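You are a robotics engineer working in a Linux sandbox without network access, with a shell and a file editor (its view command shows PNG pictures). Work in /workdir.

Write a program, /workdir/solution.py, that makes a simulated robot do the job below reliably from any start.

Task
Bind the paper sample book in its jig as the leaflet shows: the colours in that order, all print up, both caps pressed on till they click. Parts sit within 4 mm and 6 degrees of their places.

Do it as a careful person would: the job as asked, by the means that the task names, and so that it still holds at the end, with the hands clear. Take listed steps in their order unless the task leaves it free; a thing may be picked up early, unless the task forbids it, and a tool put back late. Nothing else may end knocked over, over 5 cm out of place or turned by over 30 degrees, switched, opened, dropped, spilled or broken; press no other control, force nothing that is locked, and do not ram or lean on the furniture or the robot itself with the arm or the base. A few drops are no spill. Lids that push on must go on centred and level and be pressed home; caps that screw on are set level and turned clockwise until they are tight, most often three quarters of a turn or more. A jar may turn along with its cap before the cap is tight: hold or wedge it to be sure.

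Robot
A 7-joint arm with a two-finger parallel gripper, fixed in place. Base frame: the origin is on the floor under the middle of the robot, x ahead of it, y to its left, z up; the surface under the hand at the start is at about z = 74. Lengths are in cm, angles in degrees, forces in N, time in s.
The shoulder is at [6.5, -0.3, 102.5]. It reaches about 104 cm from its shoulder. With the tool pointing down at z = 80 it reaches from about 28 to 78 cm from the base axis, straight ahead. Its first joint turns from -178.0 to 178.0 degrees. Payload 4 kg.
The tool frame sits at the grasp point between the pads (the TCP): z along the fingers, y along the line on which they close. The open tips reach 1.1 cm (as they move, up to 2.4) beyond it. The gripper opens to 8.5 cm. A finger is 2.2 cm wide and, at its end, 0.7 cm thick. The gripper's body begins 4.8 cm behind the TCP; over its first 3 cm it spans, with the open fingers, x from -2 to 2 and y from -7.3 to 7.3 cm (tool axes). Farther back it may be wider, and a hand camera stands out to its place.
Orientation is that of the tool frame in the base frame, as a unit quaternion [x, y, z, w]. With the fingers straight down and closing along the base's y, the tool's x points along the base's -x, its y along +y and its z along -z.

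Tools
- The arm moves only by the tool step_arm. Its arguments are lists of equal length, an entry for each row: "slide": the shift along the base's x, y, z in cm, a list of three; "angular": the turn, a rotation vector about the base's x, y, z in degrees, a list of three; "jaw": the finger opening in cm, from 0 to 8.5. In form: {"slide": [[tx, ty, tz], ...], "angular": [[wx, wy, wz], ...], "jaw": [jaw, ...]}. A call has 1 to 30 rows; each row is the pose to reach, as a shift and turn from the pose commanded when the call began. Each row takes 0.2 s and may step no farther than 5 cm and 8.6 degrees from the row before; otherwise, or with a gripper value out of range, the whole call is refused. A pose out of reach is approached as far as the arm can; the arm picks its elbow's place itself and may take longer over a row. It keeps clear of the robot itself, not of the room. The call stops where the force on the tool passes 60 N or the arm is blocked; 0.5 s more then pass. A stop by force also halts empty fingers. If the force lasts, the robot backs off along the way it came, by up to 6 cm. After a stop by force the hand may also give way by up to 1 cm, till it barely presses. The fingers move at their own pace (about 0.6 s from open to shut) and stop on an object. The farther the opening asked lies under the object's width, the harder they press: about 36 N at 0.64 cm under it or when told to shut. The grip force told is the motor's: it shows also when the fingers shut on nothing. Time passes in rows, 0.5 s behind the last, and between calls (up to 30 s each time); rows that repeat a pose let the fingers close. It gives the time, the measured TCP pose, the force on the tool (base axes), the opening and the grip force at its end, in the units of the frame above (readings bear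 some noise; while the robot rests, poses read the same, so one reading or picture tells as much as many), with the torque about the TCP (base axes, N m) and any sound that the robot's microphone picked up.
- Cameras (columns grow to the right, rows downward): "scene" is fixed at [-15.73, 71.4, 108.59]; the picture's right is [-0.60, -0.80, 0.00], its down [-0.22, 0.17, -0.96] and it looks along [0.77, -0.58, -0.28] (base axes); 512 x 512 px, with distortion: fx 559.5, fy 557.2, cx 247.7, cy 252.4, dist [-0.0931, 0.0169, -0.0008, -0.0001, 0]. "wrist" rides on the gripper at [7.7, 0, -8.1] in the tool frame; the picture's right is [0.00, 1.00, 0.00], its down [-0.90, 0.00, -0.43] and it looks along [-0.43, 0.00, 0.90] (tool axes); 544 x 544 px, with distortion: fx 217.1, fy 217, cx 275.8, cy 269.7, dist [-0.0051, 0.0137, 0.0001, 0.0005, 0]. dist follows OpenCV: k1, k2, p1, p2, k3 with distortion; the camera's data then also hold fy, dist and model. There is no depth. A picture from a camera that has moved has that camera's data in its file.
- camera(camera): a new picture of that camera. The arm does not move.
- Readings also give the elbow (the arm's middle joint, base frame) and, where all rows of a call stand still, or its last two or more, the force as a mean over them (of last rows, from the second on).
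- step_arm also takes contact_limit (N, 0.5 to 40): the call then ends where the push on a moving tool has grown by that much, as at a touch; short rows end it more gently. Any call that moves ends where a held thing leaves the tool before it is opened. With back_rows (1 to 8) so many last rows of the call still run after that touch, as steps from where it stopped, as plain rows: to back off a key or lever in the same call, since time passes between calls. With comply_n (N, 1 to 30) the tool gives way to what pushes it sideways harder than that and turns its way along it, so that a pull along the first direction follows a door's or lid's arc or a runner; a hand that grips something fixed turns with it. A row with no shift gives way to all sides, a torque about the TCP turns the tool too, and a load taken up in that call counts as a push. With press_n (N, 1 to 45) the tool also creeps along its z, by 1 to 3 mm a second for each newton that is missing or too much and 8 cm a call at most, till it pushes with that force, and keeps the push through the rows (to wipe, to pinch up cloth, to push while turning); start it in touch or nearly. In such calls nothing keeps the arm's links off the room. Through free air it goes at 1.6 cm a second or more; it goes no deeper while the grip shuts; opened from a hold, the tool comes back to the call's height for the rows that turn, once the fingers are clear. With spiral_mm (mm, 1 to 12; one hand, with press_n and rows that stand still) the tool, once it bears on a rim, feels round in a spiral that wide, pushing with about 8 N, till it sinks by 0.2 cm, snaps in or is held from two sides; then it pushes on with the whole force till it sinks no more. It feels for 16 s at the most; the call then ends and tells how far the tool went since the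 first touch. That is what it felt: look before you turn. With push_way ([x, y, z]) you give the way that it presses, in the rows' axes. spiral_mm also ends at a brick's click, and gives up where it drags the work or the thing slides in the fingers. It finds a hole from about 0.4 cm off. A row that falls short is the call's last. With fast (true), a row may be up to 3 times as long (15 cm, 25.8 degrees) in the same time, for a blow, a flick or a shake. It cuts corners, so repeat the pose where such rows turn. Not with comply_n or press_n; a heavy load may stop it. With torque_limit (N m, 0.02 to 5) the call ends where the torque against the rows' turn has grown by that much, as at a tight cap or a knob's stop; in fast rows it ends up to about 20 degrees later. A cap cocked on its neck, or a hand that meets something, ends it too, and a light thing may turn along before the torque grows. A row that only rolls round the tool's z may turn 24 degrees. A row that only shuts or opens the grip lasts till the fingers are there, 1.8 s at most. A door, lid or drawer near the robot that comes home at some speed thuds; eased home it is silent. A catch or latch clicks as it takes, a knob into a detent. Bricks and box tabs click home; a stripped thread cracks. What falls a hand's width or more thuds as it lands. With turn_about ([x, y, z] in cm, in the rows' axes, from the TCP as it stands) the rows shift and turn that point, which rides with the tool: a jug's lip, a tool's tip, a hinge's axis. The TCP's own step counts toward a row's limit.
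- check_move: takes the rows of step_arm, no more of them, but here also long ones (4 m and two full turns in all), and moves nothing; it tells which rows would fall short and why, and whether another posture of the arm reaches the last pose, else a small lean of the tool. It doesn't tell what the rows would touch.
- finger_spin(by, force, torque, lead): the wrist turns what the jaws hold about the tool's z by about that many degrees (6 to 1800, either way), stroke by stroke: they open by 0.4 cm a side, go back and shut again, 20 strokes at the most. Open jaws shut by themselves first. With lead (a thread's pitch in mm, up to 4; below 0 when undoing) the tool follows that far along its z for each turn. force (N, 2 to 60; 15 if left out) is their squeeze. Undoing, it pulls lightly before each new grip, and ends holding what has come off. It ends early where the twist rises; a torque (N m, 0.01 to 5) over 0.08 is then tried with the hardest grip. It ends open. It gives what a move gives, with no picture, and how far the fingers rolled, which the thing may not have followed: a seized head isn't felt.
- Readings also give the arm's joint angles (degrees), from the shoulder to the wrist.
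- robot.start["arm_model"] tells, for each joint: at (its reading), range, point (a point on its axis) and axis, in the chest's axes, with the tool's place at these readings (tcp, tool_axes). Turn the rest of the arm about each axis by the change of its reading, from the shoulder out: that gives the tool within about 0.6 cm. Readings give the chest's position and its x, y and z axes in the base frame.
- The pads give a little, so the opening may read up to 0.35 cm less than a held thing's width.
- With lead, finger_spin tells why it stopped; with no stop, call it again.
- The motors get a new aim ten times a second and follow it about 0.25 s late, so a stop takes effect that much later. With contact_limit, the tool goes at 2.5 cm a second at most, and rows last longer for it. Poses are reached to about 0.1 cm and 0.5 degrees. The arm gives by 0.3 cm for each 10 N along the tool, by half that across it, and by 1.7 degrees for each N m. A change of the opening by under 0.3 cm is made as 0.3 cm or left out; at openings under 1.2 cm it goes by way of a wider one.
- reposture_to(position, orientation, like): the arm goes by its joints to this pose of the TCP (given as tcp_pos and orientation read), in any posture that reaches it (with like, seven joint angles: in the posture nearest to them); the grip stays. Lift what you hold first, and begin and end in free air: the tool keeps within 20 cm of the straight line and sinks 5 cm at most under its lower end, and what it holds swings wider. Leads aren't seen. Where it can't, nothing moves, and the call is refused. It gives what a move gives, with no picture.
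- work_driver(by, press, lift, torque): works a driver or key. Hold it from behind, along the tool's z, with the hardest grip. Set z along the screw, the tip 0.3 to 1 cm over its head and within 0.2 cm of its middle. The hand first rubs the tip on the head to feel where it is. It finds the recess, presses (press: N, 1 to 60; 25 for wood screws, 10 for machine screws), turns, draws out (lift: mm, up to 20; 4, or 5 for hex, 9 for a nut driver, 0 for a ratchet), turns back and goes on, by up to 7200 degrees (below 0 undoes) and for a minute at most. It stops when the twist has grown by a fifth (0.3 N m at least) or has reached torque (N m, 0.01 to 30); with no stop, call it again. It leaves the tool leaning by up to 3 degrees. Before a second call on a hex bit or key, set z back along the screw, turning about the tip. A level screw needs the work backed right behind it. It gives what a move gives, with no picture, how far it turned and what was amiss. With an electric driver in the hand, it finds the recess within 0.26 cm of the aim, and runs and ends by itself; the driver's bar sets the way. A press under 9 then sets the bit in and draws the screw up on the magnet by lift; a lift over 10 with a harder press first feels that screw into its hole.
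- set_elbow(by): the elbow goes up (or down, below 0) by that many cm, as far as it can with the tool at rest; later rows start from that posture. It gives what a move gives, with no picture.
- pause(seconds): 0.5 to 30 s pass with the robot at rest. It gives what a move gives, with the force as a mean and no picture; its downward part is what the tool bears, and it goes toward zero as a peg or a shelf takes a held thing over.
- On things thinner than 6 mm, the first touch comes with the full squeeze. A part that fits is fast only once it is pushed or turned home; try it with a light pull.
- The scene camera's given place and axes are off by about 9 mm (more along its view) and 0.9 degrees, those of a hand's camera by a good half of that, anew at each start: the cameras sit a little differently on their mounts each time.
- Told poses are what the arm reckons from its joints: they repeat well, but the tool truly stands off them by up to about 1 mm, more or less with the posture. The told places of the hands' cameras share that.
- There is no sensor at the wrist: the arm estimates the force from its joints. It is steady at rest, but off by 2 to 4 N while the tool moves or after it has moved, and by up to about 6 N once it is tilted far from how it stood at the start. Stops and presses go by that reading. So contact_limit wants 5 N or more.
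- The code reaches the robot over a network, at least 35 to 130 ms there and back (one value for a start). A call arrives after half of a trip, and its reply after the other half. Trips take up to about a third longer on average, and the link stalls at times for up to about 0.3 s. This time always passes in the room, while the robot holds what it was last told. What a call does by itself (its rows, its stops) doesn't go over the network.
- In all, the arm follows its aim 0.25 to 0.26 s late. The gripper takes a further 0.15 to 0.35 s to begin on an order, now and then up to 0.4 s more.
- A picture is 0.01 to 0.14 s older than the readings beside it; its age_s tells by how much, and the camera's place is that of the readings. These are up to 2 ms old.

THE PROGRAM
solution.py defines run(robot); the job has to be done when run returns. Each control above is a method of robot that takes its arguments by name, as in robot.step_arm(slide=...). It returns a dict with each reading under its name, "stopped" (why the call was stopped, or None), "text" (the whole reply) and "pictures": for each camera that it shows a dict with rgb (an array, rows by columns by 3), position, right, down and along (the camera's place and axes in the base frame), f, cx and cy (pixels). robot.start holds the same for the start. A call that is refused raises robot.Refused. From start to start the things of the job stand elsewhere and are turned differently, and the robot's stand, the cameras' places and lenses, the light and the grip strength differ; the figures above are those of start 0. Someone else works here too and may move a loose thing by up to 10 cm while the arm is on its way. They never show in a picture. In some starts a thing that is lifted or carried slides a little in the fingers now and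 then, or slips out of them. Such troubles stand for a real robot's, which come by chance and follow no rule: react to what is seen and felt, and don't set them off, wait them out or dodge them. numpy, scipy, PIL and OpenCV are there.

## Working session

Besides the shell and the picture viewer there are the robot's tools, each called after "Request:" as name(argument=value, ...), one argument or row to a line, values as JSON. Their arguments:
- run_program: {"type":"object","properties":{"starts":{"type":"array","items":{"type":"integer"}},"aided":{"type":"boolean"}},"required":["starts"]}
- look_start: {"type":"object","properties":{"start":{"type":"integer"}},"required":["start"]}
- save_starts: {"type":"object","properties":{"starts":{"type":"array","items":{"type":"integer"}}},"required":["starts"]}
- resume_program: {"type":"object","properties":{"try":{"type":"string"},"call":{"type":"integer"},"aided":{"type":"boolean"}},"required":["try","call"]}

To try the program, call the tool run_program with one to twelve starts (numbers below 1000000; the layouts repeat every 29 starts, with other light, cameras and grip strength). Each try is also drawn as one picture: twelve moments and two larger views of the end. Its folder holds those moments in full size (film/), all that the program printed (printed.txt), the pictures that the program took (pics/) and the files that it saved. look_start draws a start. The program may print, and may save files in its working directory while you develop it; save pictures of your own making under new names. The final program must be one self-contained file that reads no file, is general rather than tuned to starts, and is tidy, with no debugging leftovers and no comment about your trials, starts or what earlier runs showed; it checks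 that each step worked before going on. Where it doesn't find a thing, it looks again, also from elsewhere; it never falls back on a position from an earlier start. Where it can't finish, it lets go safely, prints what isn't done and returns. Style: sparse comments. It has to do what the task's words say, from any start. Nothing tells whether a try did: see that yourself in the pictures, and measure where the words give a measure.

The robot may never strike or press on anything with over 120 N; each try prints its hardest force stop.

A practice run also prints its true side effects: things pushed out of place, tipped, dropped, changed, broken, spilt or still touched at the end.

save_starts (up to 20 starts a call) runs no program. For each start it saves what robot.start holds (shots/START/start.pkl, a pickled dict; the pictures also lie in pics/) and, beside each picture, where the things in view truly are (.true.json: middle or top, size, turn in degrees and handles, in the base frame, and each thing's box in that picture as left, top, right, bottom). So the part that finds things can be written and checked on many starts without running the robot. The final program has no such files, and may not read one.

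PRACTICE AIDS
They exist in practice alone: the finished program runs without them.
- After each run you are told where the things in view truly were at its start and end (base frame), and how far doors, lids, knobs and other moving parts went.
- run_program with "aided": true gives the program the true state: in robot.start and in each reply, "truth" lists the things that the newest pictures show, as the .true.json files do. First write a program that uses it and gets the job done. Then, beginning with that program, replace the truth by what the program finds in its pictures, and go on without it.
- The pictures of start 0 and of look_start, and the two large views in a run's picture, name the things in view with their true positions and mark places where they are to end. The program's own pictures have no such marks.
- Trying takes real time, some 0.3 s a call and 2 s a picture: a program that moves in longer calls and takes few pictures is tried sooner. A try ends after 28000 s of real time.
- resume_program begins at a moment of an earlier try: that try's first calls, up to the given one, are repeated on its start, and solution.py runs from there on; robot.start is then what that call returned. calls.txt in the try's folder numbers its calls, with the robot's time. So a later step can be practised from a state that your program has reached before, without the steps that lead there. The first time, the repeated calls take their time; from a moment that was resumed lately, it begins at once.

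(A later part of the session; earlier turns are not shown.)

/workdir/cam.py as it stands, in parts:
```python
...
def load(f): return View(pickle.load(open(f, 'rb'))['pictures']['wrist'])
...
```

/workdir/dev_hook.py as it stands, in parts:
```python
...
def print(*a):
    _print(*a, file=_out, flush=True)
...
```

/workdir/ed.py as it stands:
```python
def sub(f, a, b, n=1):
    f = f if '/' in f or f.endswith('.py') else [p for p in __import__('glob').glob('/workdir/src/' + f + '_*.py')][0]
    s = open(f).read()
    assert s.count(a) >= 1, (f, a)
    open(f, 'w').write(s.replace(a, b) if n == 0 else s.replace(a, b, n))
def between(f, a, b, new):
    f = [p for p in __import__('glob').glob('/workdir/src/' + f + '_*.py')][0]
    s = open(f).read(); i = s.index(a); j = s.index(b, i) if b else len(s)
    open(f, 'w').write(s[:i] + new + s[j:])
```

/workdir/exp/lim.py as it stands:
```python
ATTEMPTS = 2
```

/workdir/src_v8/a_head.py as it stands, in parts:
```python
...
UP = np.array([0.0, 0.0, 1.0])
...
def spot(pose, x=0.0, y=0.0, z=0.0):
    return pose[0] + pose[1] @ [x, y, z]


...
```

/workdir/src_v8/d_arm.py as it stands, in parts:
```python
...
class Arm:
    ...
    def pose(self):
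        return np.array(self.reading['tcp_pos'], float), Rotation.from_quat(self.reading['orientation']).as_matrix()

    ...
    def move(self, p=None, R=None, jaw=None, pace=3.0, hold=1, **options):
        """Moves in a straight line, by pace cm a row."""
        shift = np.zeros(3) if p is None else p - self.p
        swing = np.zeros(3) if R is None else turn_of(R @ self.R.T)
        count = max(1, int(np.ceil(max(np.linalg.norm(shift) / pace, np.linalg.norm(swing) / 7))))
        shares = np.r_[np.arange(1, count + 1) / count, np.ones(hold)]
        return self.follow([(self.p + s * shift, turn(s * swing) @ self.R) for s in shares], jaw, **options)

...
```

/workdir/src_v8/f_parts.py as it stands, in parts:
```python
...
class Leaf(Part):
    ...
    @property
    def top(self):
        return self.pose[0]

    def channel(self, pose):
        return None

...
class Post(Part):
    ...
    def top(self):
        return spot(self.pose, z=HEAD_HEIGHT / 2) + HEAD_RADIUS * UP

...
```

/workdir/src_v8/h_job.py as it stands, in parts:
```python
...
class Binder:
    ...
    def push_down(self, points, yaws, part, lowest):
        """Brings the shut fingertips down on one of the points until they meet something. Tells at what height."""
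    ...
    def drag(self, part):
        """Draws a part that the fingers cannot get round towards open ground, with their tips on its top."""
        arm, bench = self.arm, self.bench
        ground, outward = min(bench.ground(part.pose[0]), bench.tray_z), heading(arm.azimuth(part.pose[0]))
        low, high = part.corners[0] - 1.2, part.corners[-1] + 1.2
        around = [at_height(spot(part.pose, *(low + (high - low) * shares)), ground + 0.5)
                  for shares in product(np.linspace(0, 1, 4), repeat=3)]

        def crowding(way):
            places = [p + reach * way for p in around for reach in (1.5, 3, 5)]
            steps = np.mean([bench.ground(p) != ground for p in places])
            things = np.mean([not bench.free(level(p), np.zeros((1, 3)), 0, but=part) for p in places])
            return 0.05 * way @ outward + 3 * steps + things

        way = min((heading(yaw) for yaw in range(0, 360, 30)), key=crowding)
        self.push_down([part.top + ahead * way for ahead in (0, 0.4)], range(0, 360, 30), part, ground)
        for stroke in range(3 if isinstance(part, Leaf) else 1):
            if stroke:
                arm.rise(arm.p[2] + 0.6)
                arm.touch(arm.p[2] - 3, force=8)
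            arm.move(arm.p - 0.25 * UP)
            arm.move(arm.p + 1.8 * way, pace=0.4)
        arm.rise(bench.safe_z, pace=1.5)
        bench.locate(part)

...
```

```bash
cd /workdir && cp final_v4.py solution.py; d=$(ls -d runs/*_start146 | tail -1); echo $d; cut -c1-200 $d/log.txt | sed -n '1,75p'
```

```text
runs/043_start146
[1] step  707.3 [63.02, 30.22, 92.44] yaw -52.2 tilt 38.1 F [-1.0, 0.9, 0.2] M [-0.24, 0.04, 0.23] w 8.52 0.1 q35,78  
black: resumed
[2] step  708.3 [63.02, 30.22, 92.45] yaw -52.2 tilt 38.1 F [-1.1, 1.0, 0.2] M [-0.25, 0.03, 0.23] w 8.52 0.1 q35,78  
[3] snap 1
[4] step  711.5 [63.36, 18.56, 96.36] yaw 18.1 tilt 15.0 F [-1.3, -1.3, -0.5] M [0.07, -0.12, 0.25] w 8.52 0.1 q24,56  
[5] snap 2
[6] step  714.7 [69.94, 8.93, 92.42] yaw 88.2 tilt 38.0 F [-1.3, -2.2, -1.3] M [0.23, -0.16, -0.08] w 8.52 0.1 q21,74  
[7] snap 3
jig share [-0.    0.01 -0.  ] [0.78 0.78]
hang black [0.84 0.4  0.47] [-0.03  0.   -0.27] [-0.11  0.08 -0.01]
  shown 0 72
=== begin black 7
[8] step  720.5 [59.68, 34.25, 91.18] yaw -37.3 tilt 37.9 F [0.0, -0.1, -0.3] M [-0.14, 0.07, 0.08] w 8.52 0.1 q25,61  
[9] step  721.7 [53.07, 34.54, 91.13] yaw -47.7 tilt 38.0 F [-0.9, 0.5, -0.5] M [-0.3, -0.07, 0.29] w 8.52 0.0 q23,70  
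[10] snap 4
[11] step  724.9 [55.93, 20.35, 95.81] yaw 22.3 tilt 14.7 F [-1.4, -0.4, -0.6] M [-0.14, -0.09, 0.16] w 8.52 0.1 q11,48  
[12] snap 5
[13] step  728.1 [63.81, 8.13, 91.18] yaw 92.4 tilt 38.0 F [-0.8, -2.5, -1.9] M [0.25, 0.01, -0.06] w 8.52 0.1 q9,67  
[14] snap 6
leaf share black 0.99 [63.31 22.94 76.69] [-0.31  0.33  0.89]
[15] step  734.7 [56.13, 30.6, 88.55] yaw -46.9 tilt 31.5 F [1.0, 0.2, -1.0] M [-0.3, 0.12, 0.18] w 8.52 0.0 q0,58  
[16] step  735.7 [56.19, 30.51, 86.23] yaw -46.8 tilt 31.4 F [0.5, -0.3, -0.2] M [-0.04, 0.11, 0.07] w 8.52 0.0 q0,56  
[17] snap 7
verified 0.88 ('black', np.float64(0.11761245307209797))
[18] step  737.8 [56.2, 30.56, 88.57] yaw -46.8 tilt 31.4 F [0.0, -0.6, -1.5] M [-0.18, 0.05, 0.22] w 8.52 0.0 q0,58  
[19] step  741.0 [57.52, 20.7, 88.58] yaw 21.8 tilt 10.0 F [0.5, -0.5, -0.4] M [-0.02, 0.2, 0.03] w 8.52 0.1 q-1,45  
[20] step  742.0 [57.53, 20.63, 87.36] yaw 21.8 tilt 10.0 F [0.1, -0.5, -1.8] M [-0.06, 0.01, 0.06] w 8.52 0.1 q-1,43  
[21] snap 8
contrast black 0.48930353 0.5
[22] step  747.8 [57.59, 20.67, 89.19] yaw 21.8 tilt 10.1 F [-1.3, -0.7, -1.1] M [-0.01, -0.16, 0.12] w 8.52 0.1 q-1,46  
[23] step  749.1 [63.31, 22.97, 89.18] yaw 30.1 tilt -0.1 F [0.0, 0.1, -0.7] M [-0.11, -0.07, -0.02] w 0.0 29.3 q0,72  
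[24] step  750.5 [63.27, 22.93, 80.61] yaw 30.1 tilt -0.1 F [0.7, -1.2, -1.5] M [0.16, 0.18, -0.05] w 0.0 28.9 q0,60  
[25] step {'contact_limit': 10} 752.6 [63.22, 23.1, 79.45] yaw 30.1 tilt 0.2 F [-2.1, 0.4, 0.2] M [-0.01, -0.1, 0.05] w 0.0 28.4 q0,59 stopped in row 8: the force on the tool changed by as much as was
[26] step  753.6 [63.29, 23.04, 79.45] yaw 30.0 tilt -0.1 F [-3.2, 0.8, 2.5] M [-0.09, -0.18, 0.03] w 0.0 28.8 q0,59  
[27] step  755.4 [61.75, 23.86, 79.22] yaw 30.0 tilt -0.2 F [-0.8, -0.4, 0.1] M [-0.11, -0.05, 0.03] w 0.0 29.4 q0,57  
[28] step  756.4 [61.71, 23.85, 79.81] yaw 30.0 tilt -0.2 F [-1.4, -0.5, -1.3] M [-0.02, -0.21, -0.06] w 0.0 29.4 q0,58  
[29] step {'contact_limit': 8} 758.9 [61.74, 23.9, 78.51] yaw 30.1 tilt -0.2 F [-1.2, -0.8, 0.7] M [-0.01, -0.1, -0.01] w 0.0 28.5 q0,57 stopped in row 9: the force on the tool changed by as much as w
[30] step  760.0 [61.75, 23.88, 78.46] yaw 30.0 tilt -0.1 F [-1.8, -1.3, 3.3] M [-0.02, -0.11, -0.01] w 0.0 28.6 q0,56  
[31] step  761.8 [60.12, 24.76, 78.2] yaw 30.1 tilt -0.2 F [0.1, -1.1, -1.3] M [0.04, -0.01, -0.02] w 0.0 29.1 q0,54  
[32] step  762.8 [60.19, 24.77, 78.81] yaw 30.0 tilt -0.2 F [-1.1, 0.5, -0.5] M [-0.11, -0.14, -0.01] w 0.0 29.5 q0,55  
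[33] step {'contact_limit': 8} 765.1 [60.14, 24.78, 77.57] yaw 30.0 tilt -0.2 F [0.0, -0.5, -0.5] M [0.0, 0.02, 0.03] w 0.0 28.8 q0,54 stopped in row 8: the force on the tool changed by as much as was
[34] step  766.1 [60.14, 24.78, 77.57] yaw 30.0 tilt -0.1 F [-2.0, -1.4, 3.8] M [0.0, 0.03, 0.02] w 0.0 26.1 q0,54  
[35] step  767.9 [58.84, 25.59, 77.57] yaw 30.0 tilt -0.0 F [1.6, -3.5, 3.7] M [0.24, -0.01, 0.06] w 0.0 25.9 q0,52  
[36] step  770.3 [58.59, 25.65, 88.57] yaw 30.1 tilt -0.2 F [-0.9, -0.9, -0.8] M [0.04, -0.23, 0.05] w 0.0 28.5 q0,66  
[37] step  773.7 [53.17, 34.29, 91.08] yaw -48.1 tilt 38.2 F [0.1, -0.4, -0.2] M [-0.09, 0.18, 0.17] w 8.52 0.1 q7,67  
[38] snap 9
[39] step  776.9 [55.9, 19.98, 95.81] yaw 22.0 tilt 15.4 F [-0.5, -0.7, -1.2] M [0.05, -0.12, 0.08] w 8.52 0.0 q0,46  
[40] snap 10
[41] step  780.0 [63.8, 7.72, 91.09] yaw 91.8 tilt 38.3 F [-1.0, -2.5, -2.2] M [0.31, -0.06, 0.02] w 8.52 0.2 q-9,67  
[42] snap 11
leaf share black 1.0 [63.29 22.98 76.64] [-0.31  0.33  0.89]
[43] step  786.7 [56.18, 30.52, 88.52] yaw -46.6 tilt 31.3 F [-0.9, 1.1, -0.6] M [-0.3, -0.08, 0.14] w 8.52 0.1 q-17,60  
[44] step  787.7 [56.25, 30.49, 86.16] yaw -46.8 tilt 31.3 F [-1.3, -0.9, 0.0] M [-0.13, 0.0, 0.22] w 8.52 0.0 q-18,58  
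[45] snap 12
verified 0.91 ('black', np.float64(0.1170306788209415))
[46] step  793.4 [56.23, 30.49, 89.15] yaw -46.8 tilt 31.2 F [-0.5, 0.8, -0.7] M [-0.23, -0.08, 0.07] w 8.52 0.0 q-16,61  
[47] step  796.6 [63.29, 22.92, 89.1] yaw 30.1 tilt 0.1 F [-1.3, -0.1, -1.5] M [-0.1, -0.16, 0.05] w 0.0 28.0 q-17,72  
[48] step  798.0 [63.3, 22.99, 80.58] yaw 30.0 tilt 0.1 F [-0.2, -0.6, -0.1] M [-0.03, -0.08, -0.01] w 0.0 28.2 q-18,62  
[49] step {'contact_limit': 10} 800.3 [63.27, 23.13, 79.42] yaw 30.0 tilt 0.5 F [-2.1, 0.6, 1.0] M [-0.16, -0.19, 0.02] w 0.0 27.8 q-17,60 stopped in row 9: the force on the tool changed by as much as
[50] step  801.3 [63.31, 23.1, 79.39] yaw 30.0 tilt 0.4 F [-3.0, 1.1, 4.6] M [-0.17, -0.25, -0.02] w 0.0 28.0 q-17,60  
[51] step  803.1 [61.76, 23.82, 79.08] yaw 30.0 tilt 0.1 F [-0.4, 0.4, -0.7] M [-0.09, 0.02, 0.02] w 0.0 28.3 q-17,58  
[52] step  804.1 [61.75, 23.92, 79.71] yaw 30.1 tilt 0.1 F [0.0, -0.5, -1.7] M [0.1, 0.03, 0.07] w 0.0 28.3 q-17,59  
[53] step {'contact_limit': 8} 806.3 [61.76, 23.91, 78.55] yaw 30.0 tilt 0.1 F [-1.2, 0.1, 1.3] M [-0.09, 0.08, 0.1] w 0.0 28.9 q-17,58 stopped in row 8: the force on the tool changed by as much as wa
[54] step  807.3 [61.77, 23.89, 78.5] yaw 30.0 tilt 0.3 F [-2.1, -0.6, 4.1] M [-0.11, 0.09, 0.06] w 0.0 28.5 q-17,57  
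[55] step  809.1 [60.21, 24.79, 78.21] yaw 30.0 tilt 0.1 F [-1.4, -1.4, -0.2] M [0.1, -0.24, 0.09] w 0.0 28.9 q-17,56  
[56] step  810.1 [60.18, 24.74, 78.81] yaw 30.0 tilt 0.1 F [-0.5, 0.0, -2.1] M [-0.02, -0.03, 0.13] w 0.0 28.5 q-17,56  
[57] step {'contact_limit': 8} 812.3 [60.18, 24.76, 77.56] yaw 30.0 tilt 0.1 F [-0.5, -0.6, -0.6] M [-0.08, -0.01, -0.02] w 0.0 28.1 q-17,55 stopped in row 8: the force on the tool changed by as much 
[58] step  813.3 [60.18, 24.76, 77.56] yaw 30.0 tilt 0.0 F [-2.1, -1.2, 3.7] M [-0.11, 0.04, -0.03] w 0.0 25.2 q-17,55  
[59] step  815.1 [58.87, 25.52, 77.56] yaw 30.0 tilt 0.2 F [1.9, -2.3, 3.6] M [0.09, 0.06, 0.01] w 0.0 28.6 q-17,53  
[60] step  817.5 [58.64, 25.69, 88.56] yaw 30.0 tilt 0.1 F [-1.0, -0.1, -1.9] M [-0.08, -0.25, 0.03] w 0.0 27.8 q-14,67  
[61] step  821.0 [53.11, 34.29, 91.17] yaw -48.1 tilt 38.1 F [-0.5, 0.7, 0.0] M [-0.24, -0.05, 0.17] w 8.47 0.0 q-10,68  
[62] snap 13
[63] step  824.1 [55.88, 20.03, 95.81] yaw 22.0 tilt 15.0 F [-0.2, -0.8, -1.1] M [-0.04, -0.01, 0.16] w 8.47 0.2 q-13,47  
[64] snap 14
[65] step  827.3 [63.78, 7.75, 91.15] yaw 91.7 tilt 38.1 F [-1.4, -3.4, -1.7] M [0.31, -0.24, -0.16] w 8.47 0.1 q-27,71  
```

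```bash
cd /workdir && python3 - <<'EOF'
import pickle, glob
for n in (2, 5, 10, 14, 18):
    a = pickle.load(open(f'runs/043_start146/snap_{n:03d}.pkl', 'rb'))
    print(n, [{k: v for k, v in t.items() if k not in ('box', 'size', 'handles', 'box_px')} for t in a['truth'] if t['name'].split()[0] in ('white', 'black')])
EOF
python3 - <<'EOF'
import sys; sys.path.insert(0, '/workdir')
from ed import *
sub('f', '''    def top(self):
        return self.pose[0]

''', '''    def top(self):
        """A leaf that leans sideways jams on its foot unless it is drawn by its upper edge."""
        return spot(self.pose, 0, np.clip(5 * self.pose[1][2, 1], -1.2, 1.2))

''')
sub('h', '''        self.push_down([part.top + ahead * way for ahead in (0, 0.4)], range(0, 360, 30), part, ground)
''', '''        normal = part.pose[1][:, 2] if isinstance(part, Leaf) else UP
        fall = np.clip(0.8 * normal @ way / normal[2], 0, 0.4)
        self.push_down([part.top + ahead * way for ahead in (0, 0.4)], range(0, 360, 30), part, ground)
''')
sub('h', '''            arm.move(arm.p + 1.8 * way, pace=0.4)
''', '''            arm.move(arm.p + 1.8 * (way - fall * UP * (not stroke)), pace=0.4)
''')
EOF
cd /workdir; AT='[63.3,23.3,76.5]' python3 mkres.py 042_start146 534 'black' exp/lim.py
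```

```text
2 [{'name': 'white sample pad', 'centre': [68.2, 18.9, 82.9], 'yaw': -137.0, 'tilt': 0, 'foot_top_z': [82.5, 83.2]}, {'name': 'black title board', 'centre': [63.4, 23.0, 76.6], 'yaw': -137.0, 'tilt': 27, 'foot_top_z': [75.2, 78.0]}]
5 [{'name': 'white sample pad', 'centre': [68.2, 18.9, 82.9], 'yaw': -137.0, 'tilt': 0, 'foot_top_z': [82.5, 83.2]}, {'name': 'black title board', 'centre': [63.4, 23.0, 76.6], 'yaw': -137.0, 'tilt': 27, 'foot_top_z': [75.2, 78.0]}]
10 [{'name': 'white sample pad', 'centre': [68.6, 18.6, 82.9], 'yaw': -133.0, 'tilt': 0, 'foot_top_z': [82.5, 83.2]}, {'name': 'black title board', 'centre': [63.4, 23.0, 76.6], 'yaw': -137.0, 'tilt': 27, 'foot_top_z': [75.2, 78.0]}]
14 [{'name': 'white sample pad', 'centre': [68.6, 18.5, 82.9], 'yaw': -133.0, 'tilt': 0, 'foot_top_z': [82.5, 83.2]}, {'name': 'black title board', 'centre': [63.4, 23.0, 76.6], 'yaw': -137.0, 'tilt': 27, 'foot_top_z': [75.2, 78.0]}]
18 [{'name': 'white sample pad', 'centre': [68.7, 18.5, 82.9], 'yaw': -132.0, 'tilt': 0, 'foot_top_z': [82.5, 83.3]}, {'name': 'black title board', 'centre': [63.4, 23.0, 76.6], 'yaw': -137.0, 'tilt': 27, 'foot_top_z': [75.2, 78.0]}]
resume at call 489
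```

Request:
resume_program(
  try="042_start146",
  call=489,
  aided=true,
)

```text
start 146: the program ran to its end; ended at 886 s after 93 calls; force stops 0; side effects: none; picture: runs/044_start146/film.png
truly, at the start (base frame, cm): binding jig middle [68.2, 18.9, 76.3], turned -137.0 degrees; grey punched board middle [41.1, 22.0, 76.0], turned -45.0 degrees; purple sample pad middle [85.3, -8.8, 76.2], turned -45.0 degrees; blue sample pad middle [43.2, 46.7, 76.2], turned -45.0 degrees; green sample pad middle [80.7, 9.3, 76.2], turned -45.0 degrees; yellow sample pad middle [29.8, 33.3, 76.2], turned -45.0 degrees; orange sample pad middle [74.0, 2.5, 76.2], turned -45.0 degrees; red sample pad middle [47.8, 28.7, 76.2], turned -45.0 degrees; pink sample pad middle [92.0, -2.1, 76.2], turned -45.0 degrees; white sample pad middle [36.5, 40.0, 76.2], turned -45.0 degrees; black title board middle [54.5, 35.4, 76.0], turned -45.0 degrees; brass binding post middle [65.8, -3.5, 79.0], turned -45.0 degrees; brass binding post middle [70.1, -7.7, 79.0], turned -45.0 degrees; brass post cap middle [77.7, -17.6, 75.8], turned 138.0 degrees; brass post cap middle [75.2, -6.3, 75.8], turned 166.0 degrees; sample book board middle [60.9, 15.6, 74.9], turned -45.0 degrees
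truly, at the end (base frame, cm): binding jig middle [68.2, 18.9, 76.3], turned -137.0 degrees; grey punched board middle [68.3, 18.8, 77.5], turned -136.0 degrees; purple sample pad middle [68.3, 18.8, 78.0], turned -137.0 degrees; blue sample pad middle [68.2, 18.8, 78.7], turned -137.0 degrees; green sample pad middle [68.3, 18.7, 79.4], turned -137.0 degrees; yellow sample pad middle [68.3, 18.7, 80.1], turned -137.0 degrees; orange sample pad middle [68.3, 18.8, 80.8], turned -137.0 degrees; red sample pad middle [68.3, 18.8, 81.5], turned -137.0 degrees; pink sample pad middle [68.5, 18.6, 82.2], turned -135.0 degrees; white sample pad middle [68.6, 18.5, 82.9], turned -133.0 degrees; black title board middle [63.3, 23.1, 76.6], turned -137.0 degrees; brass binding post middle [73.5, 21.4, 80.6], turned -38.0 degrees; brass binding post middle [71.1, 23.8, 80.6], turned -20.0 degrees; brass post cap middle [77.7, -17.6, 75.8], turned 138.0 degrees; brass post cap middle [75.2, -6.3, 75.8], turned 166.0 degrees; sample book board middle [60.9, 15.6, 74.9], turned -45.0 degrees
black: resumed
black: there is no way to grip it
FAILED there is no way to grip it
```

```bash
cd /workdir && cp final_v4.py solution.py; d=$(ls -d runs/*_start146 | tail -1); echo $d; cut -c1-150 $d/log.txt | sed -n '29,50p'; grep -v '^\[' $d/log.txt | cut -c1-160 | head -50
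```

```text
runs/044_start146
contrast black 0.5215329 0.5
[22] step  746.9 [57.56, 20.7, 89.21] yaw 21.9 tilt 9.9 F [-0.7, 0.0, -0.5] M [0.0, 0.08, 0.02] w 8.52 0.1 q-1,46  
[23] step  749.7 [64.03, 22.8, 89.16] yaw 89.9 tilt 9.7 F [-1.2, -0.3, -1.0] M [-0.05, -0.01, -0.04] w 0.0 28.6 q6,66  
[24] step  751.1 [64.03, 22.86, 81.35] yaw 89.9 tilt 9.7 F [0.2, -1.9, 0.2] M [0.12, -0.11, 0.07] w 0.0 29.0 q7,56  
[25] step {'contact_limit': 10} 752.5 [64.05, 22.85, 81.33] yaw 89.9 tilt 9.6 F [-2.1, -1.6, 1.7] M [0.0, -0.27, -0.04] w 0.0 28.9 q7,56 stopped in ro
[26] step  753.5 [64.08, 22.86, 81.31] yaw 90.2 tilt 9.6 F [-2.3, -1.7, 3.7] M [0.0, -0.32, -0.09] w 0.0 28.9 q8,56  
[27] step  755.3 [62.63, 24.06, 80.96] yaw 90.3 tilt 9.7 F [-0.6, 1.9, 9.3] M [-0.26, -0.26, 0.09] w 0.0 29.4 q8,53  
[28] step  756.3 [62.55, 23.83, 81.09] yaw 90.2 tilt 9.7 F [0.0, 0.1, 2.6] M [-0.08, -0.14, 0.03] w 0.0 29.2 q7,54  
[29] step {'contact_limit': 8} 757.8 [62.47, 23.85, 80.91] yaw 90.2 tilt 9.8 F [-0.1, -1.6, -2.5] M [0.06, 0.04, -0.05] w 0.0 29.2 q7,53 stopped in ro
[30] step  758.8 [62.42, 23.72, 80.7] yaw 90.3 tilt 10.0 F [-1.4, -0.7, -0.9] M [0.01, -0.08, 0.02] w 0.0 28.4 q7,54  
[31] step  760.6 [60.92, 24.65, 80.71] yaw 90.2 tilt 10.0 F [-1.1, -2.2, -1.6] M [0.3, -0.35, 0.01] w 0.0 29.2 q7,52  
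[32] step  761.6 [60.89, 24.66, 81.3] yaw 90.3 tilt 9.9 F [-1.0, -1.1, -1.4] M [-0.01, -0.07, 0.01] w 0.0 28.8 q7,52  
[33] step {'contact_limit': 8} 764.8 [60.89, 24.69, 78.28] yaw 90.3 tilt 9.9 F [-0.2, -0.4, -1.0] M [-0.02, 0.0, 0.06] w 0.0 29.1 q8,49  
[34] step  765.8 [60.93, 24.71, 78.18] yaw 90.2 tilt 10.0 F [-0.2, -0.4, 1.1] M [-0.05, -0.02, 0.09] w 0.0 28.9 q8,49  
[35] step  767.5 [59.33, 25.57, 78.06] yaw 90.2 tilt 10.0 F [-0.3, -2.8, -1.1] M [0.35, -0.06, 0.04] w 0.0 28.6 q8,47  
[36] step  769.9 [59.31, 25.56, 88.67] yaw 90.2 tilt 10.0 F [-1.2, -0.6, -1.4] M [0.07, -0.14, -0.03] w 0.0 28.6 q6,60  
[37] step  775.0 [53.15, 34.11, 91.16] yaw -48.1 tilt 38.2 F [-0.8, 0.4, -0.5] M [-0.27, -0.08, 0.17] w 8.52 0.1 q1,66  
[38] snap 9
[39] step  778.1 [55.84, 19.86, 95.9] yaw 21.9 tilt 15.2 F [-1.3, -0.5, -1.4] M [-0.1, -0.09, 0.19] w 8.52 0.0 q-5,46  
[40] snap 10
[41] step  781.3 [63.73, 7.61, 91.18] yaw 91.9 tilt 38.0 F [-1.8, -3.0, -2.3] M [0.3, -0.13, -0.19] w 8.52 0.0 q-15,69  
[42] snap 11
black: resumed
jig share [ 0.01  0.01 -0.  ] [0.78 0.78]
hang black [0.77 0.43 0.44] [-0.04  0.01 -0.26] [ 0.17  0.09 -0.04]
  shown 0 72
=== begin black 7
leaf share black 1.0 [63.3  22.94 76.68] [-0.31  0.33  0.89]
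verified 0.9 ('black', np.float64(0.11735671042226888))
contrast black 0.5215329 0.5
leaf share black 0.99 [63.29 22.96 76.65] [-0.3   0.33  0.9 ]
verified 0.93 ('black', np.float64(0.10650223622265687))
leaf share black 1.0 [63.29 22.97 76.65] [-0.3   0.32  0.9 ]
verified 0.91 ('black', np.float64(0.1250122165338975))
leaf share black 1.0 [63.26 23.01 76.65] [-0.3   0.32  0.9 ]
verified 0.88 ('black', np.float64(0.12871414676802223))
black: there is no way to grip it
FAILED there is no way to grip it
lens [ 0.14  0.44  0.08  0.25 -0.36 -0.1  -0.57  0.04  0.35] floor 73.96077184899933
```

```bash
cd /workdir && cmp solution.py final_v4.py; ls; wc -l final_v4.py; ls src src_v8; cat ver.py
```

```text
__pycache__
ba.py
base.py
cam.py
capv.py
cast.py
cast2.py
col.py
dev_hook.py
ed.py
exp
final.py
final_v1.py
final_v2.py
final_v3.py
final_v4.py
jb.py
kin.py
lf.sh
lg.sh
m.png
mi.sh
mk.sh
mkres.py
mm.py
mock.py
mont.py
off.py
ov.py
pics
rs.py
runs
seq.py
shots
sm.py
sn.py
solution.py
src
src_v1
src_v2
src_v3
src_v4
src_v5
src_v6
src_v7
src_v8
start0
stats_.py
su.sh
sv.py
t1.py
t10.py
t11.py
t12.py
t13.py
t14.py
t15.py
t16.py
t17.py
t18.py
t19.py
t2.py
t20.py
t21.py
t22.py
t23.py
t24.py
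t25.py
t26.py
t27.py
t28.py
t29.py
t3.py
t30.py
t31.py
t32.py
t4.py
t40.py
t41.py
t42.py
t43.py
t44.py
t45.py
t46.py
t5.py
t50.py
t51.py
t52.py
t6.py
t7.py
t8.py
t9.py
tab.py
tr.py
v
ver.py
ver2.py
2140 final_v4.py
src:
a_head.py
b_view.py
c_brass.py
d_arm.py
e_calib.py
f_parts.py
g_bench.py
h_job.py
z_run.py

src_v8:
a_head.py
b_view.py
c_brass.py
d_arm.py
e_calib.py
f_parts.py
g_bench.py
h_job.py
z_run.py
"""ver.py out run:x,y,yaw ... : the book's top, rectified, each time the hand leaves the jig."""
import sys, glob, json, numpy as np, cv2
rows = []
for arg in sys.argv[2:]:
    run, xy = arg.split(':'); x, y, yaw = map(float, xy.split(','))
    fs = sorted(glob.glob(f'runs/{run}/pics/*_wrist.png'), key=lambda f: int(f.split('/')[-1].split('_')[0]))
    cams = []
    last = None
    for f in fs:
        try: last = json.load(open(f[:-3] + 'json'))
        except FileNotFoundError: pass
        cams.append(last)
    c, s = np.cos(np.radians(yaw)), np.sin(np.radians(yaw))
    def chart(i, z):
        d = cams[i]; p = np.array(d['position']); R = np.array([d['right'], d['down'], d['along']])
        u, v = np.meshgrid(np.arange(-4, 4, 1 / 13), np.arange(8, -8, -1 / 13))
        P = np.stack([x + c * v + s * u, y + s * v - c * u, z + 0 * u], -1)
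        L = (P - p) @ R.T
        uv = np.array([d['cx'], d['cy']]) + d['f'] * L[..., :2] / L[..., 2:]
        return cv2.remap(cv2.imread(fs[i]), uv.astype(np.float32), None, cv2.INTER_LINEAR)
    near = [c_ is not None and np.hypot(c_['position'][0] - x, c_['position'][1] - y) < 17 and c_['position'][2] < 103 for c_ in cams]
    tiles = []
    for i in range(3, len(fs)):
        # a leaf is looked at over the posts, on them, and once more from higher up after it is let go
        z = [cams[j]['position'][2] for j in (i - 2, i - 1, i)]
        if all(near[i - 2:i + 1]) and z[1] < z[0] - 1 and z[2] > z[0] + 0.5 and np.abs(np.array(cams[i]['along']) - cams[i - 1]['along']).max() < 0.03:
            t = chart(i, min(77.7 + 0.68 * len(tiles), 83.5)); cv2.putText(t, fs[i].split('/')[-1][:-10], (2, 12), 0, 0.4, (0, 0, 255)); tiles.append(t)
    tiles = tiles[:13] + [chart(len(fs) - 1, 83.5)]
    print(run, len(tiles))
    row = np.hstack(tiles[:14] + [np.zeros_like(tiles[0])] * max(0, 14 - len(tiles))); cv2.putText(row, run[-3:], (row.shape[1] - 60, 100), 0, 0.7, (255, 255, 255)); rows.append(row)
cv2.imwrite(sys.argv[1], np.vstack(rows))
```

```bash
cd /workdir && python3 ver.py /tmp/v1.png 042_start140:47.7,20.6,-115 042_start141:62.0,27.1,29 042_start142:48.9,14.1,52 042_start143:53.2,20.2,-133 042_start144:49.9,10.3,-50 042_start145:53.5,16.7,-96; python3 ver.py /tmp/v2.png 042_start147:65.0,32.2,-134 042_start148:58.2,32.5,40 042_start157:67.8,32.7,-123 042_start168:50.6,15.4,-130 042_start179:57.9,38.7,-151; cat ver2.py
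```

```text
042_start140 12
042_start141 11
042_start142 12
042_start143 10
042_start144 13
042_start145 12
042_start147 11
042_start148 11
042_start157 10
042_start168 12
042_start179 11
"""ver2.py out run:x,y,yaw,z,first,last ... : all near views of the book's top in a range of pictures."""
import sys, glob, json, numpy as np, cv2
rows = []
for arg in sys.argv[2:]:
    run, v = arg.split(':'); x, y, yaw, z, a, b = map(float, v.split(','))
    fs = sorted(glob.glob(f'runs/{run}/pics/*_wrist.png'), key=lambda f: int(f.split('/')[-1].split('_')[0]))
    c, s = np.cos(np.radians(yaw)), np.sin(np.radians(yaw)); tiles = []; d = None
    for f in fs:
        try: d = json.load(open(f[:-3] + 'json'))
        except FileNotFoundError: pass
        n = int(f.split('/')[-1].split('_')[0])
        if not a <= n <= b: continue
        p = np.array(d['position']); R = np.array([d['right'], d['down'], d['along']])
        u, v = np.meshgrid(np.arange(-4, 4, 1 / 13), np.arange(8, -8, -1 / 13))
        P = np.stack([x + c * v + s * u, y + s * v - c * u, z + 0 * u], -1)
        L = (P - p) @ R.T
        uv = np.array([d['cx'], d['cy']]) + d['f'] * L[..., :2] / L[..., 2:]
        t = cv2.remap(cv2.imread(f), uv.astype(np.float32), None, cv2.INTER_LINEAR)
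        cv2.putText(t, str(n), (2, 12), 0, 0.4, (0, 0, 255)); tiles.append(t)
    tiles = tiles[-14:]
    rows.append(np.hstack(tiles + [np.zeros_like(tiles[0])] * (14 - len(tiles))))
cv2.imwrite(sys.argv[1], np.vstack(rows))
```

View /tmp/v1.png

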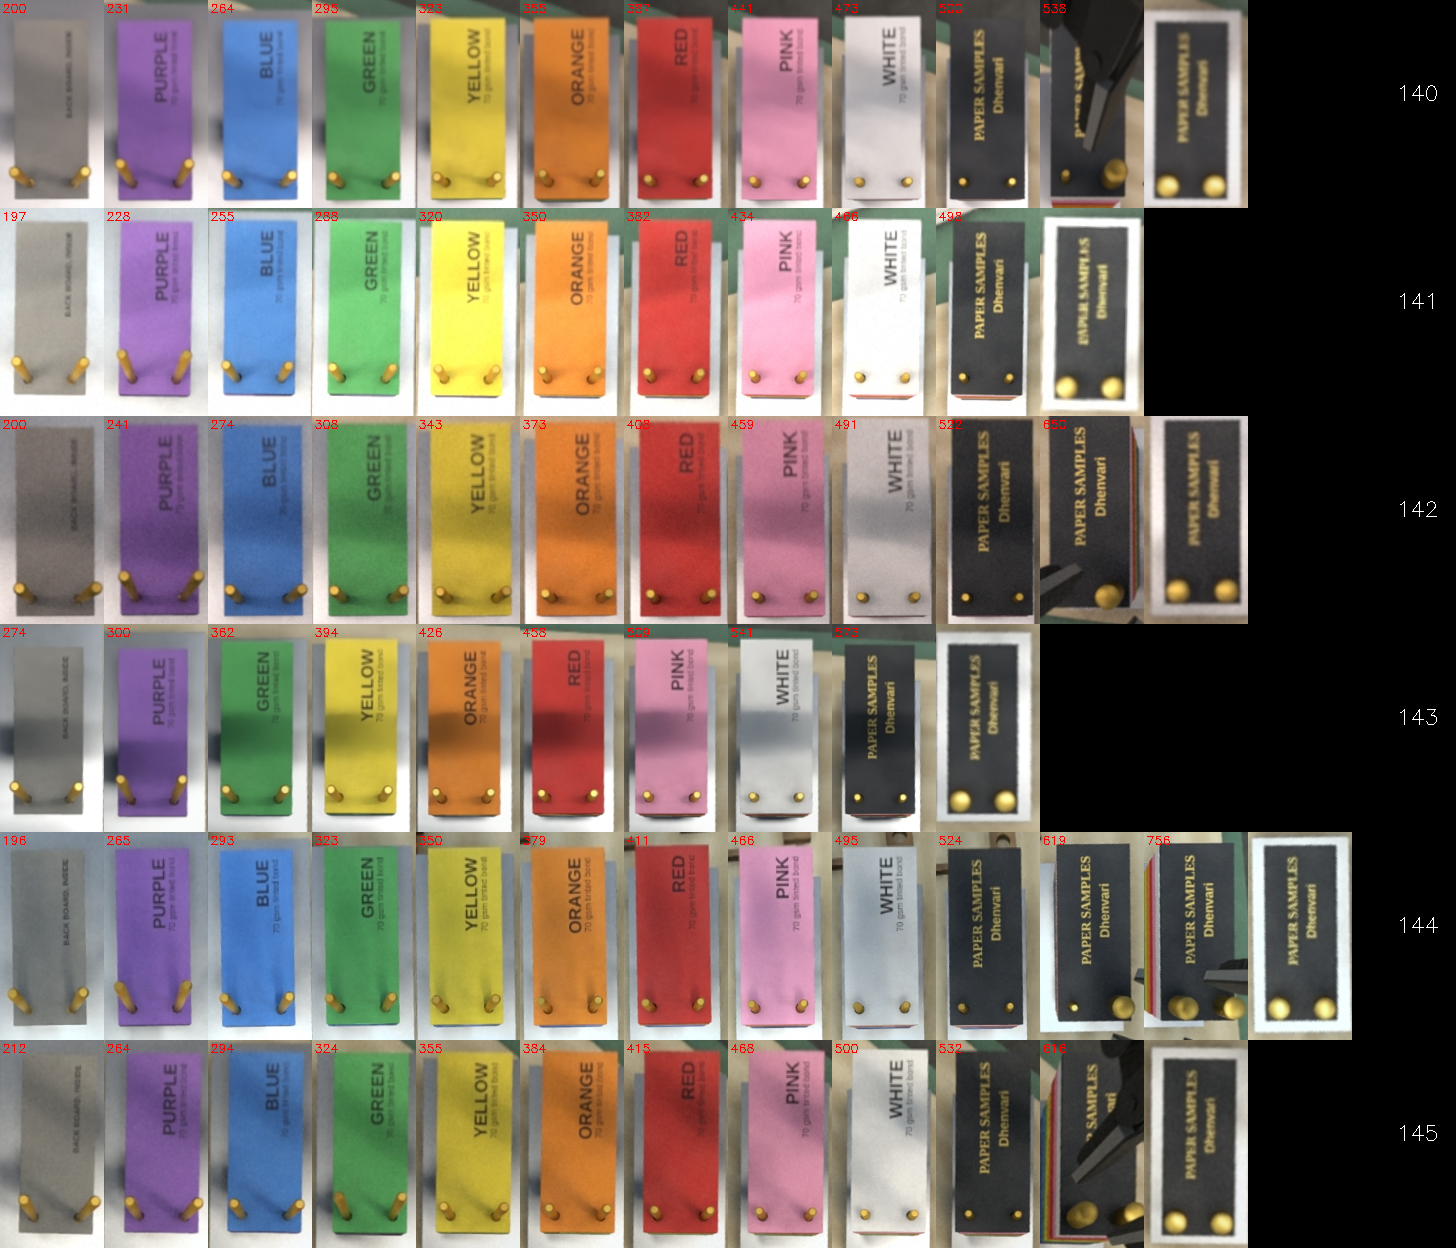

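View /tmp/v2.png

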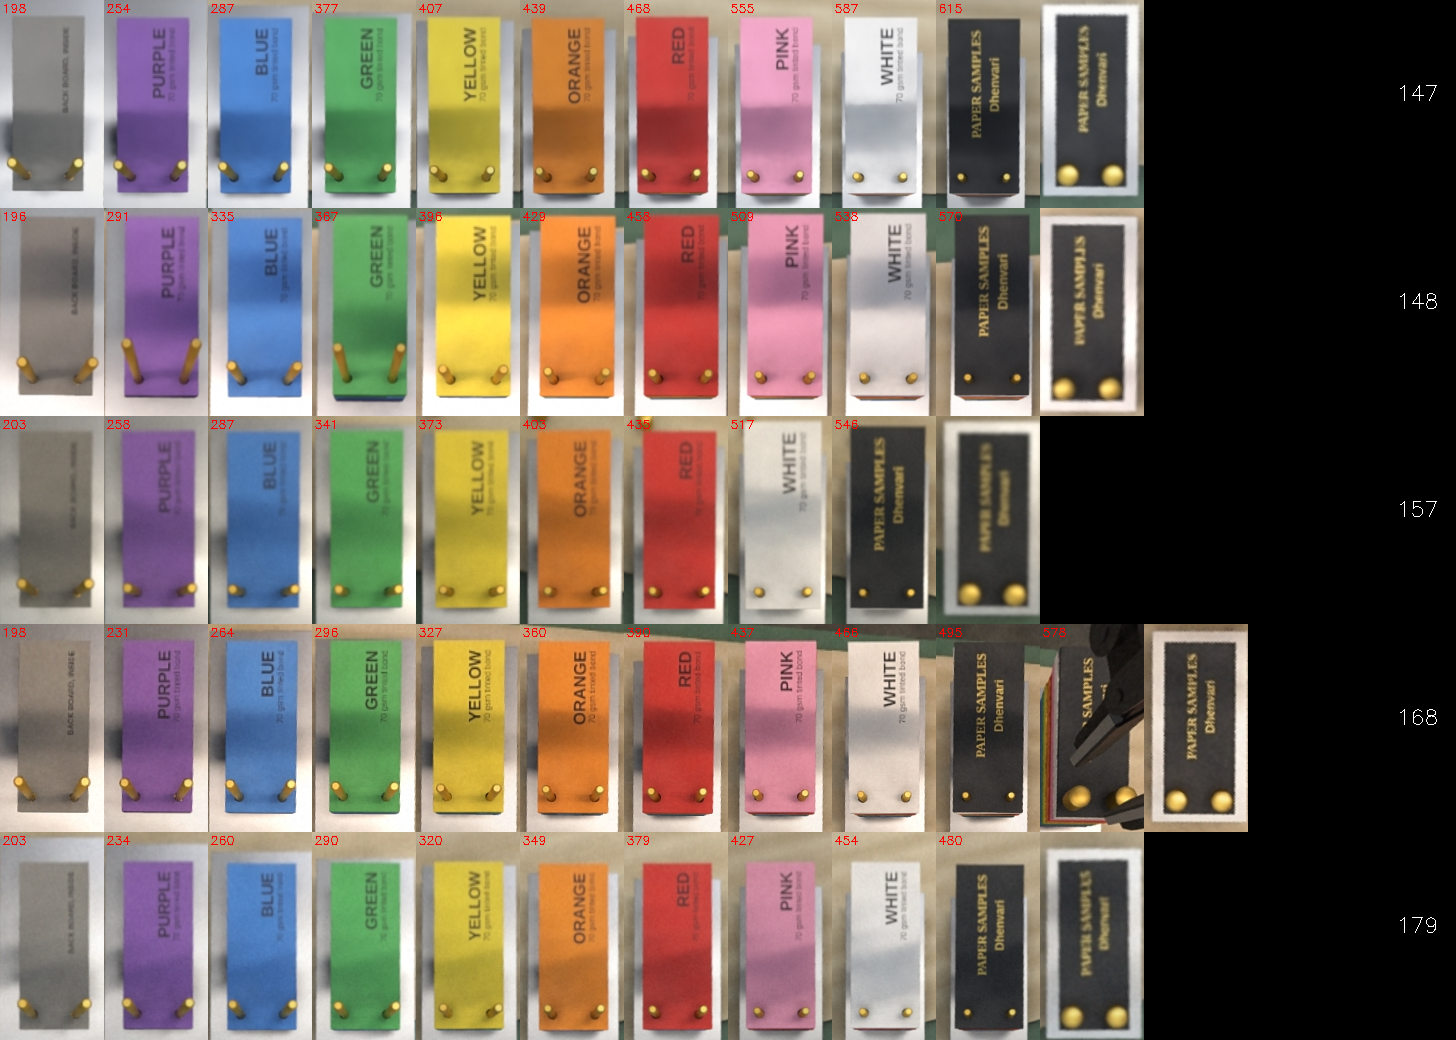

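```bash
cd /workdir && python3 ver2.py /tmp/v3.png 042_start143:53.2,20.2,-133,79.1,322,336 042_start157:67.8,32.7,-123,82.4,474,490; diff -r src src_v8
```

```text
diff -r src/f_parts.py src_v8/f_parts.py
74,75c74
<         """A leaf that leans sideways jams on its foot unless it is drawn by its upper edge."""
<         return spot(self.pose, 0, np.clip(5 * self.pose[1][2, 1], -1.2, 1.2))
---
>         return self.pose[0]
diff -r src/h_job.py src_v8/h_job.py
198,199d197
<         normal = part.pose[1][:, 2] if isinstance(part, Leaf) else UP
<         fall = np.clip(0.8 * normal @ way / normal[2], 0, 0.4)
206c204
<             arm.move(arm.p + 1.8 * (way - fall * UP * (not stroke)), pace=0.4)
---
>             arm.move(arm.p + 1.8 * way, pace=0.4)
```

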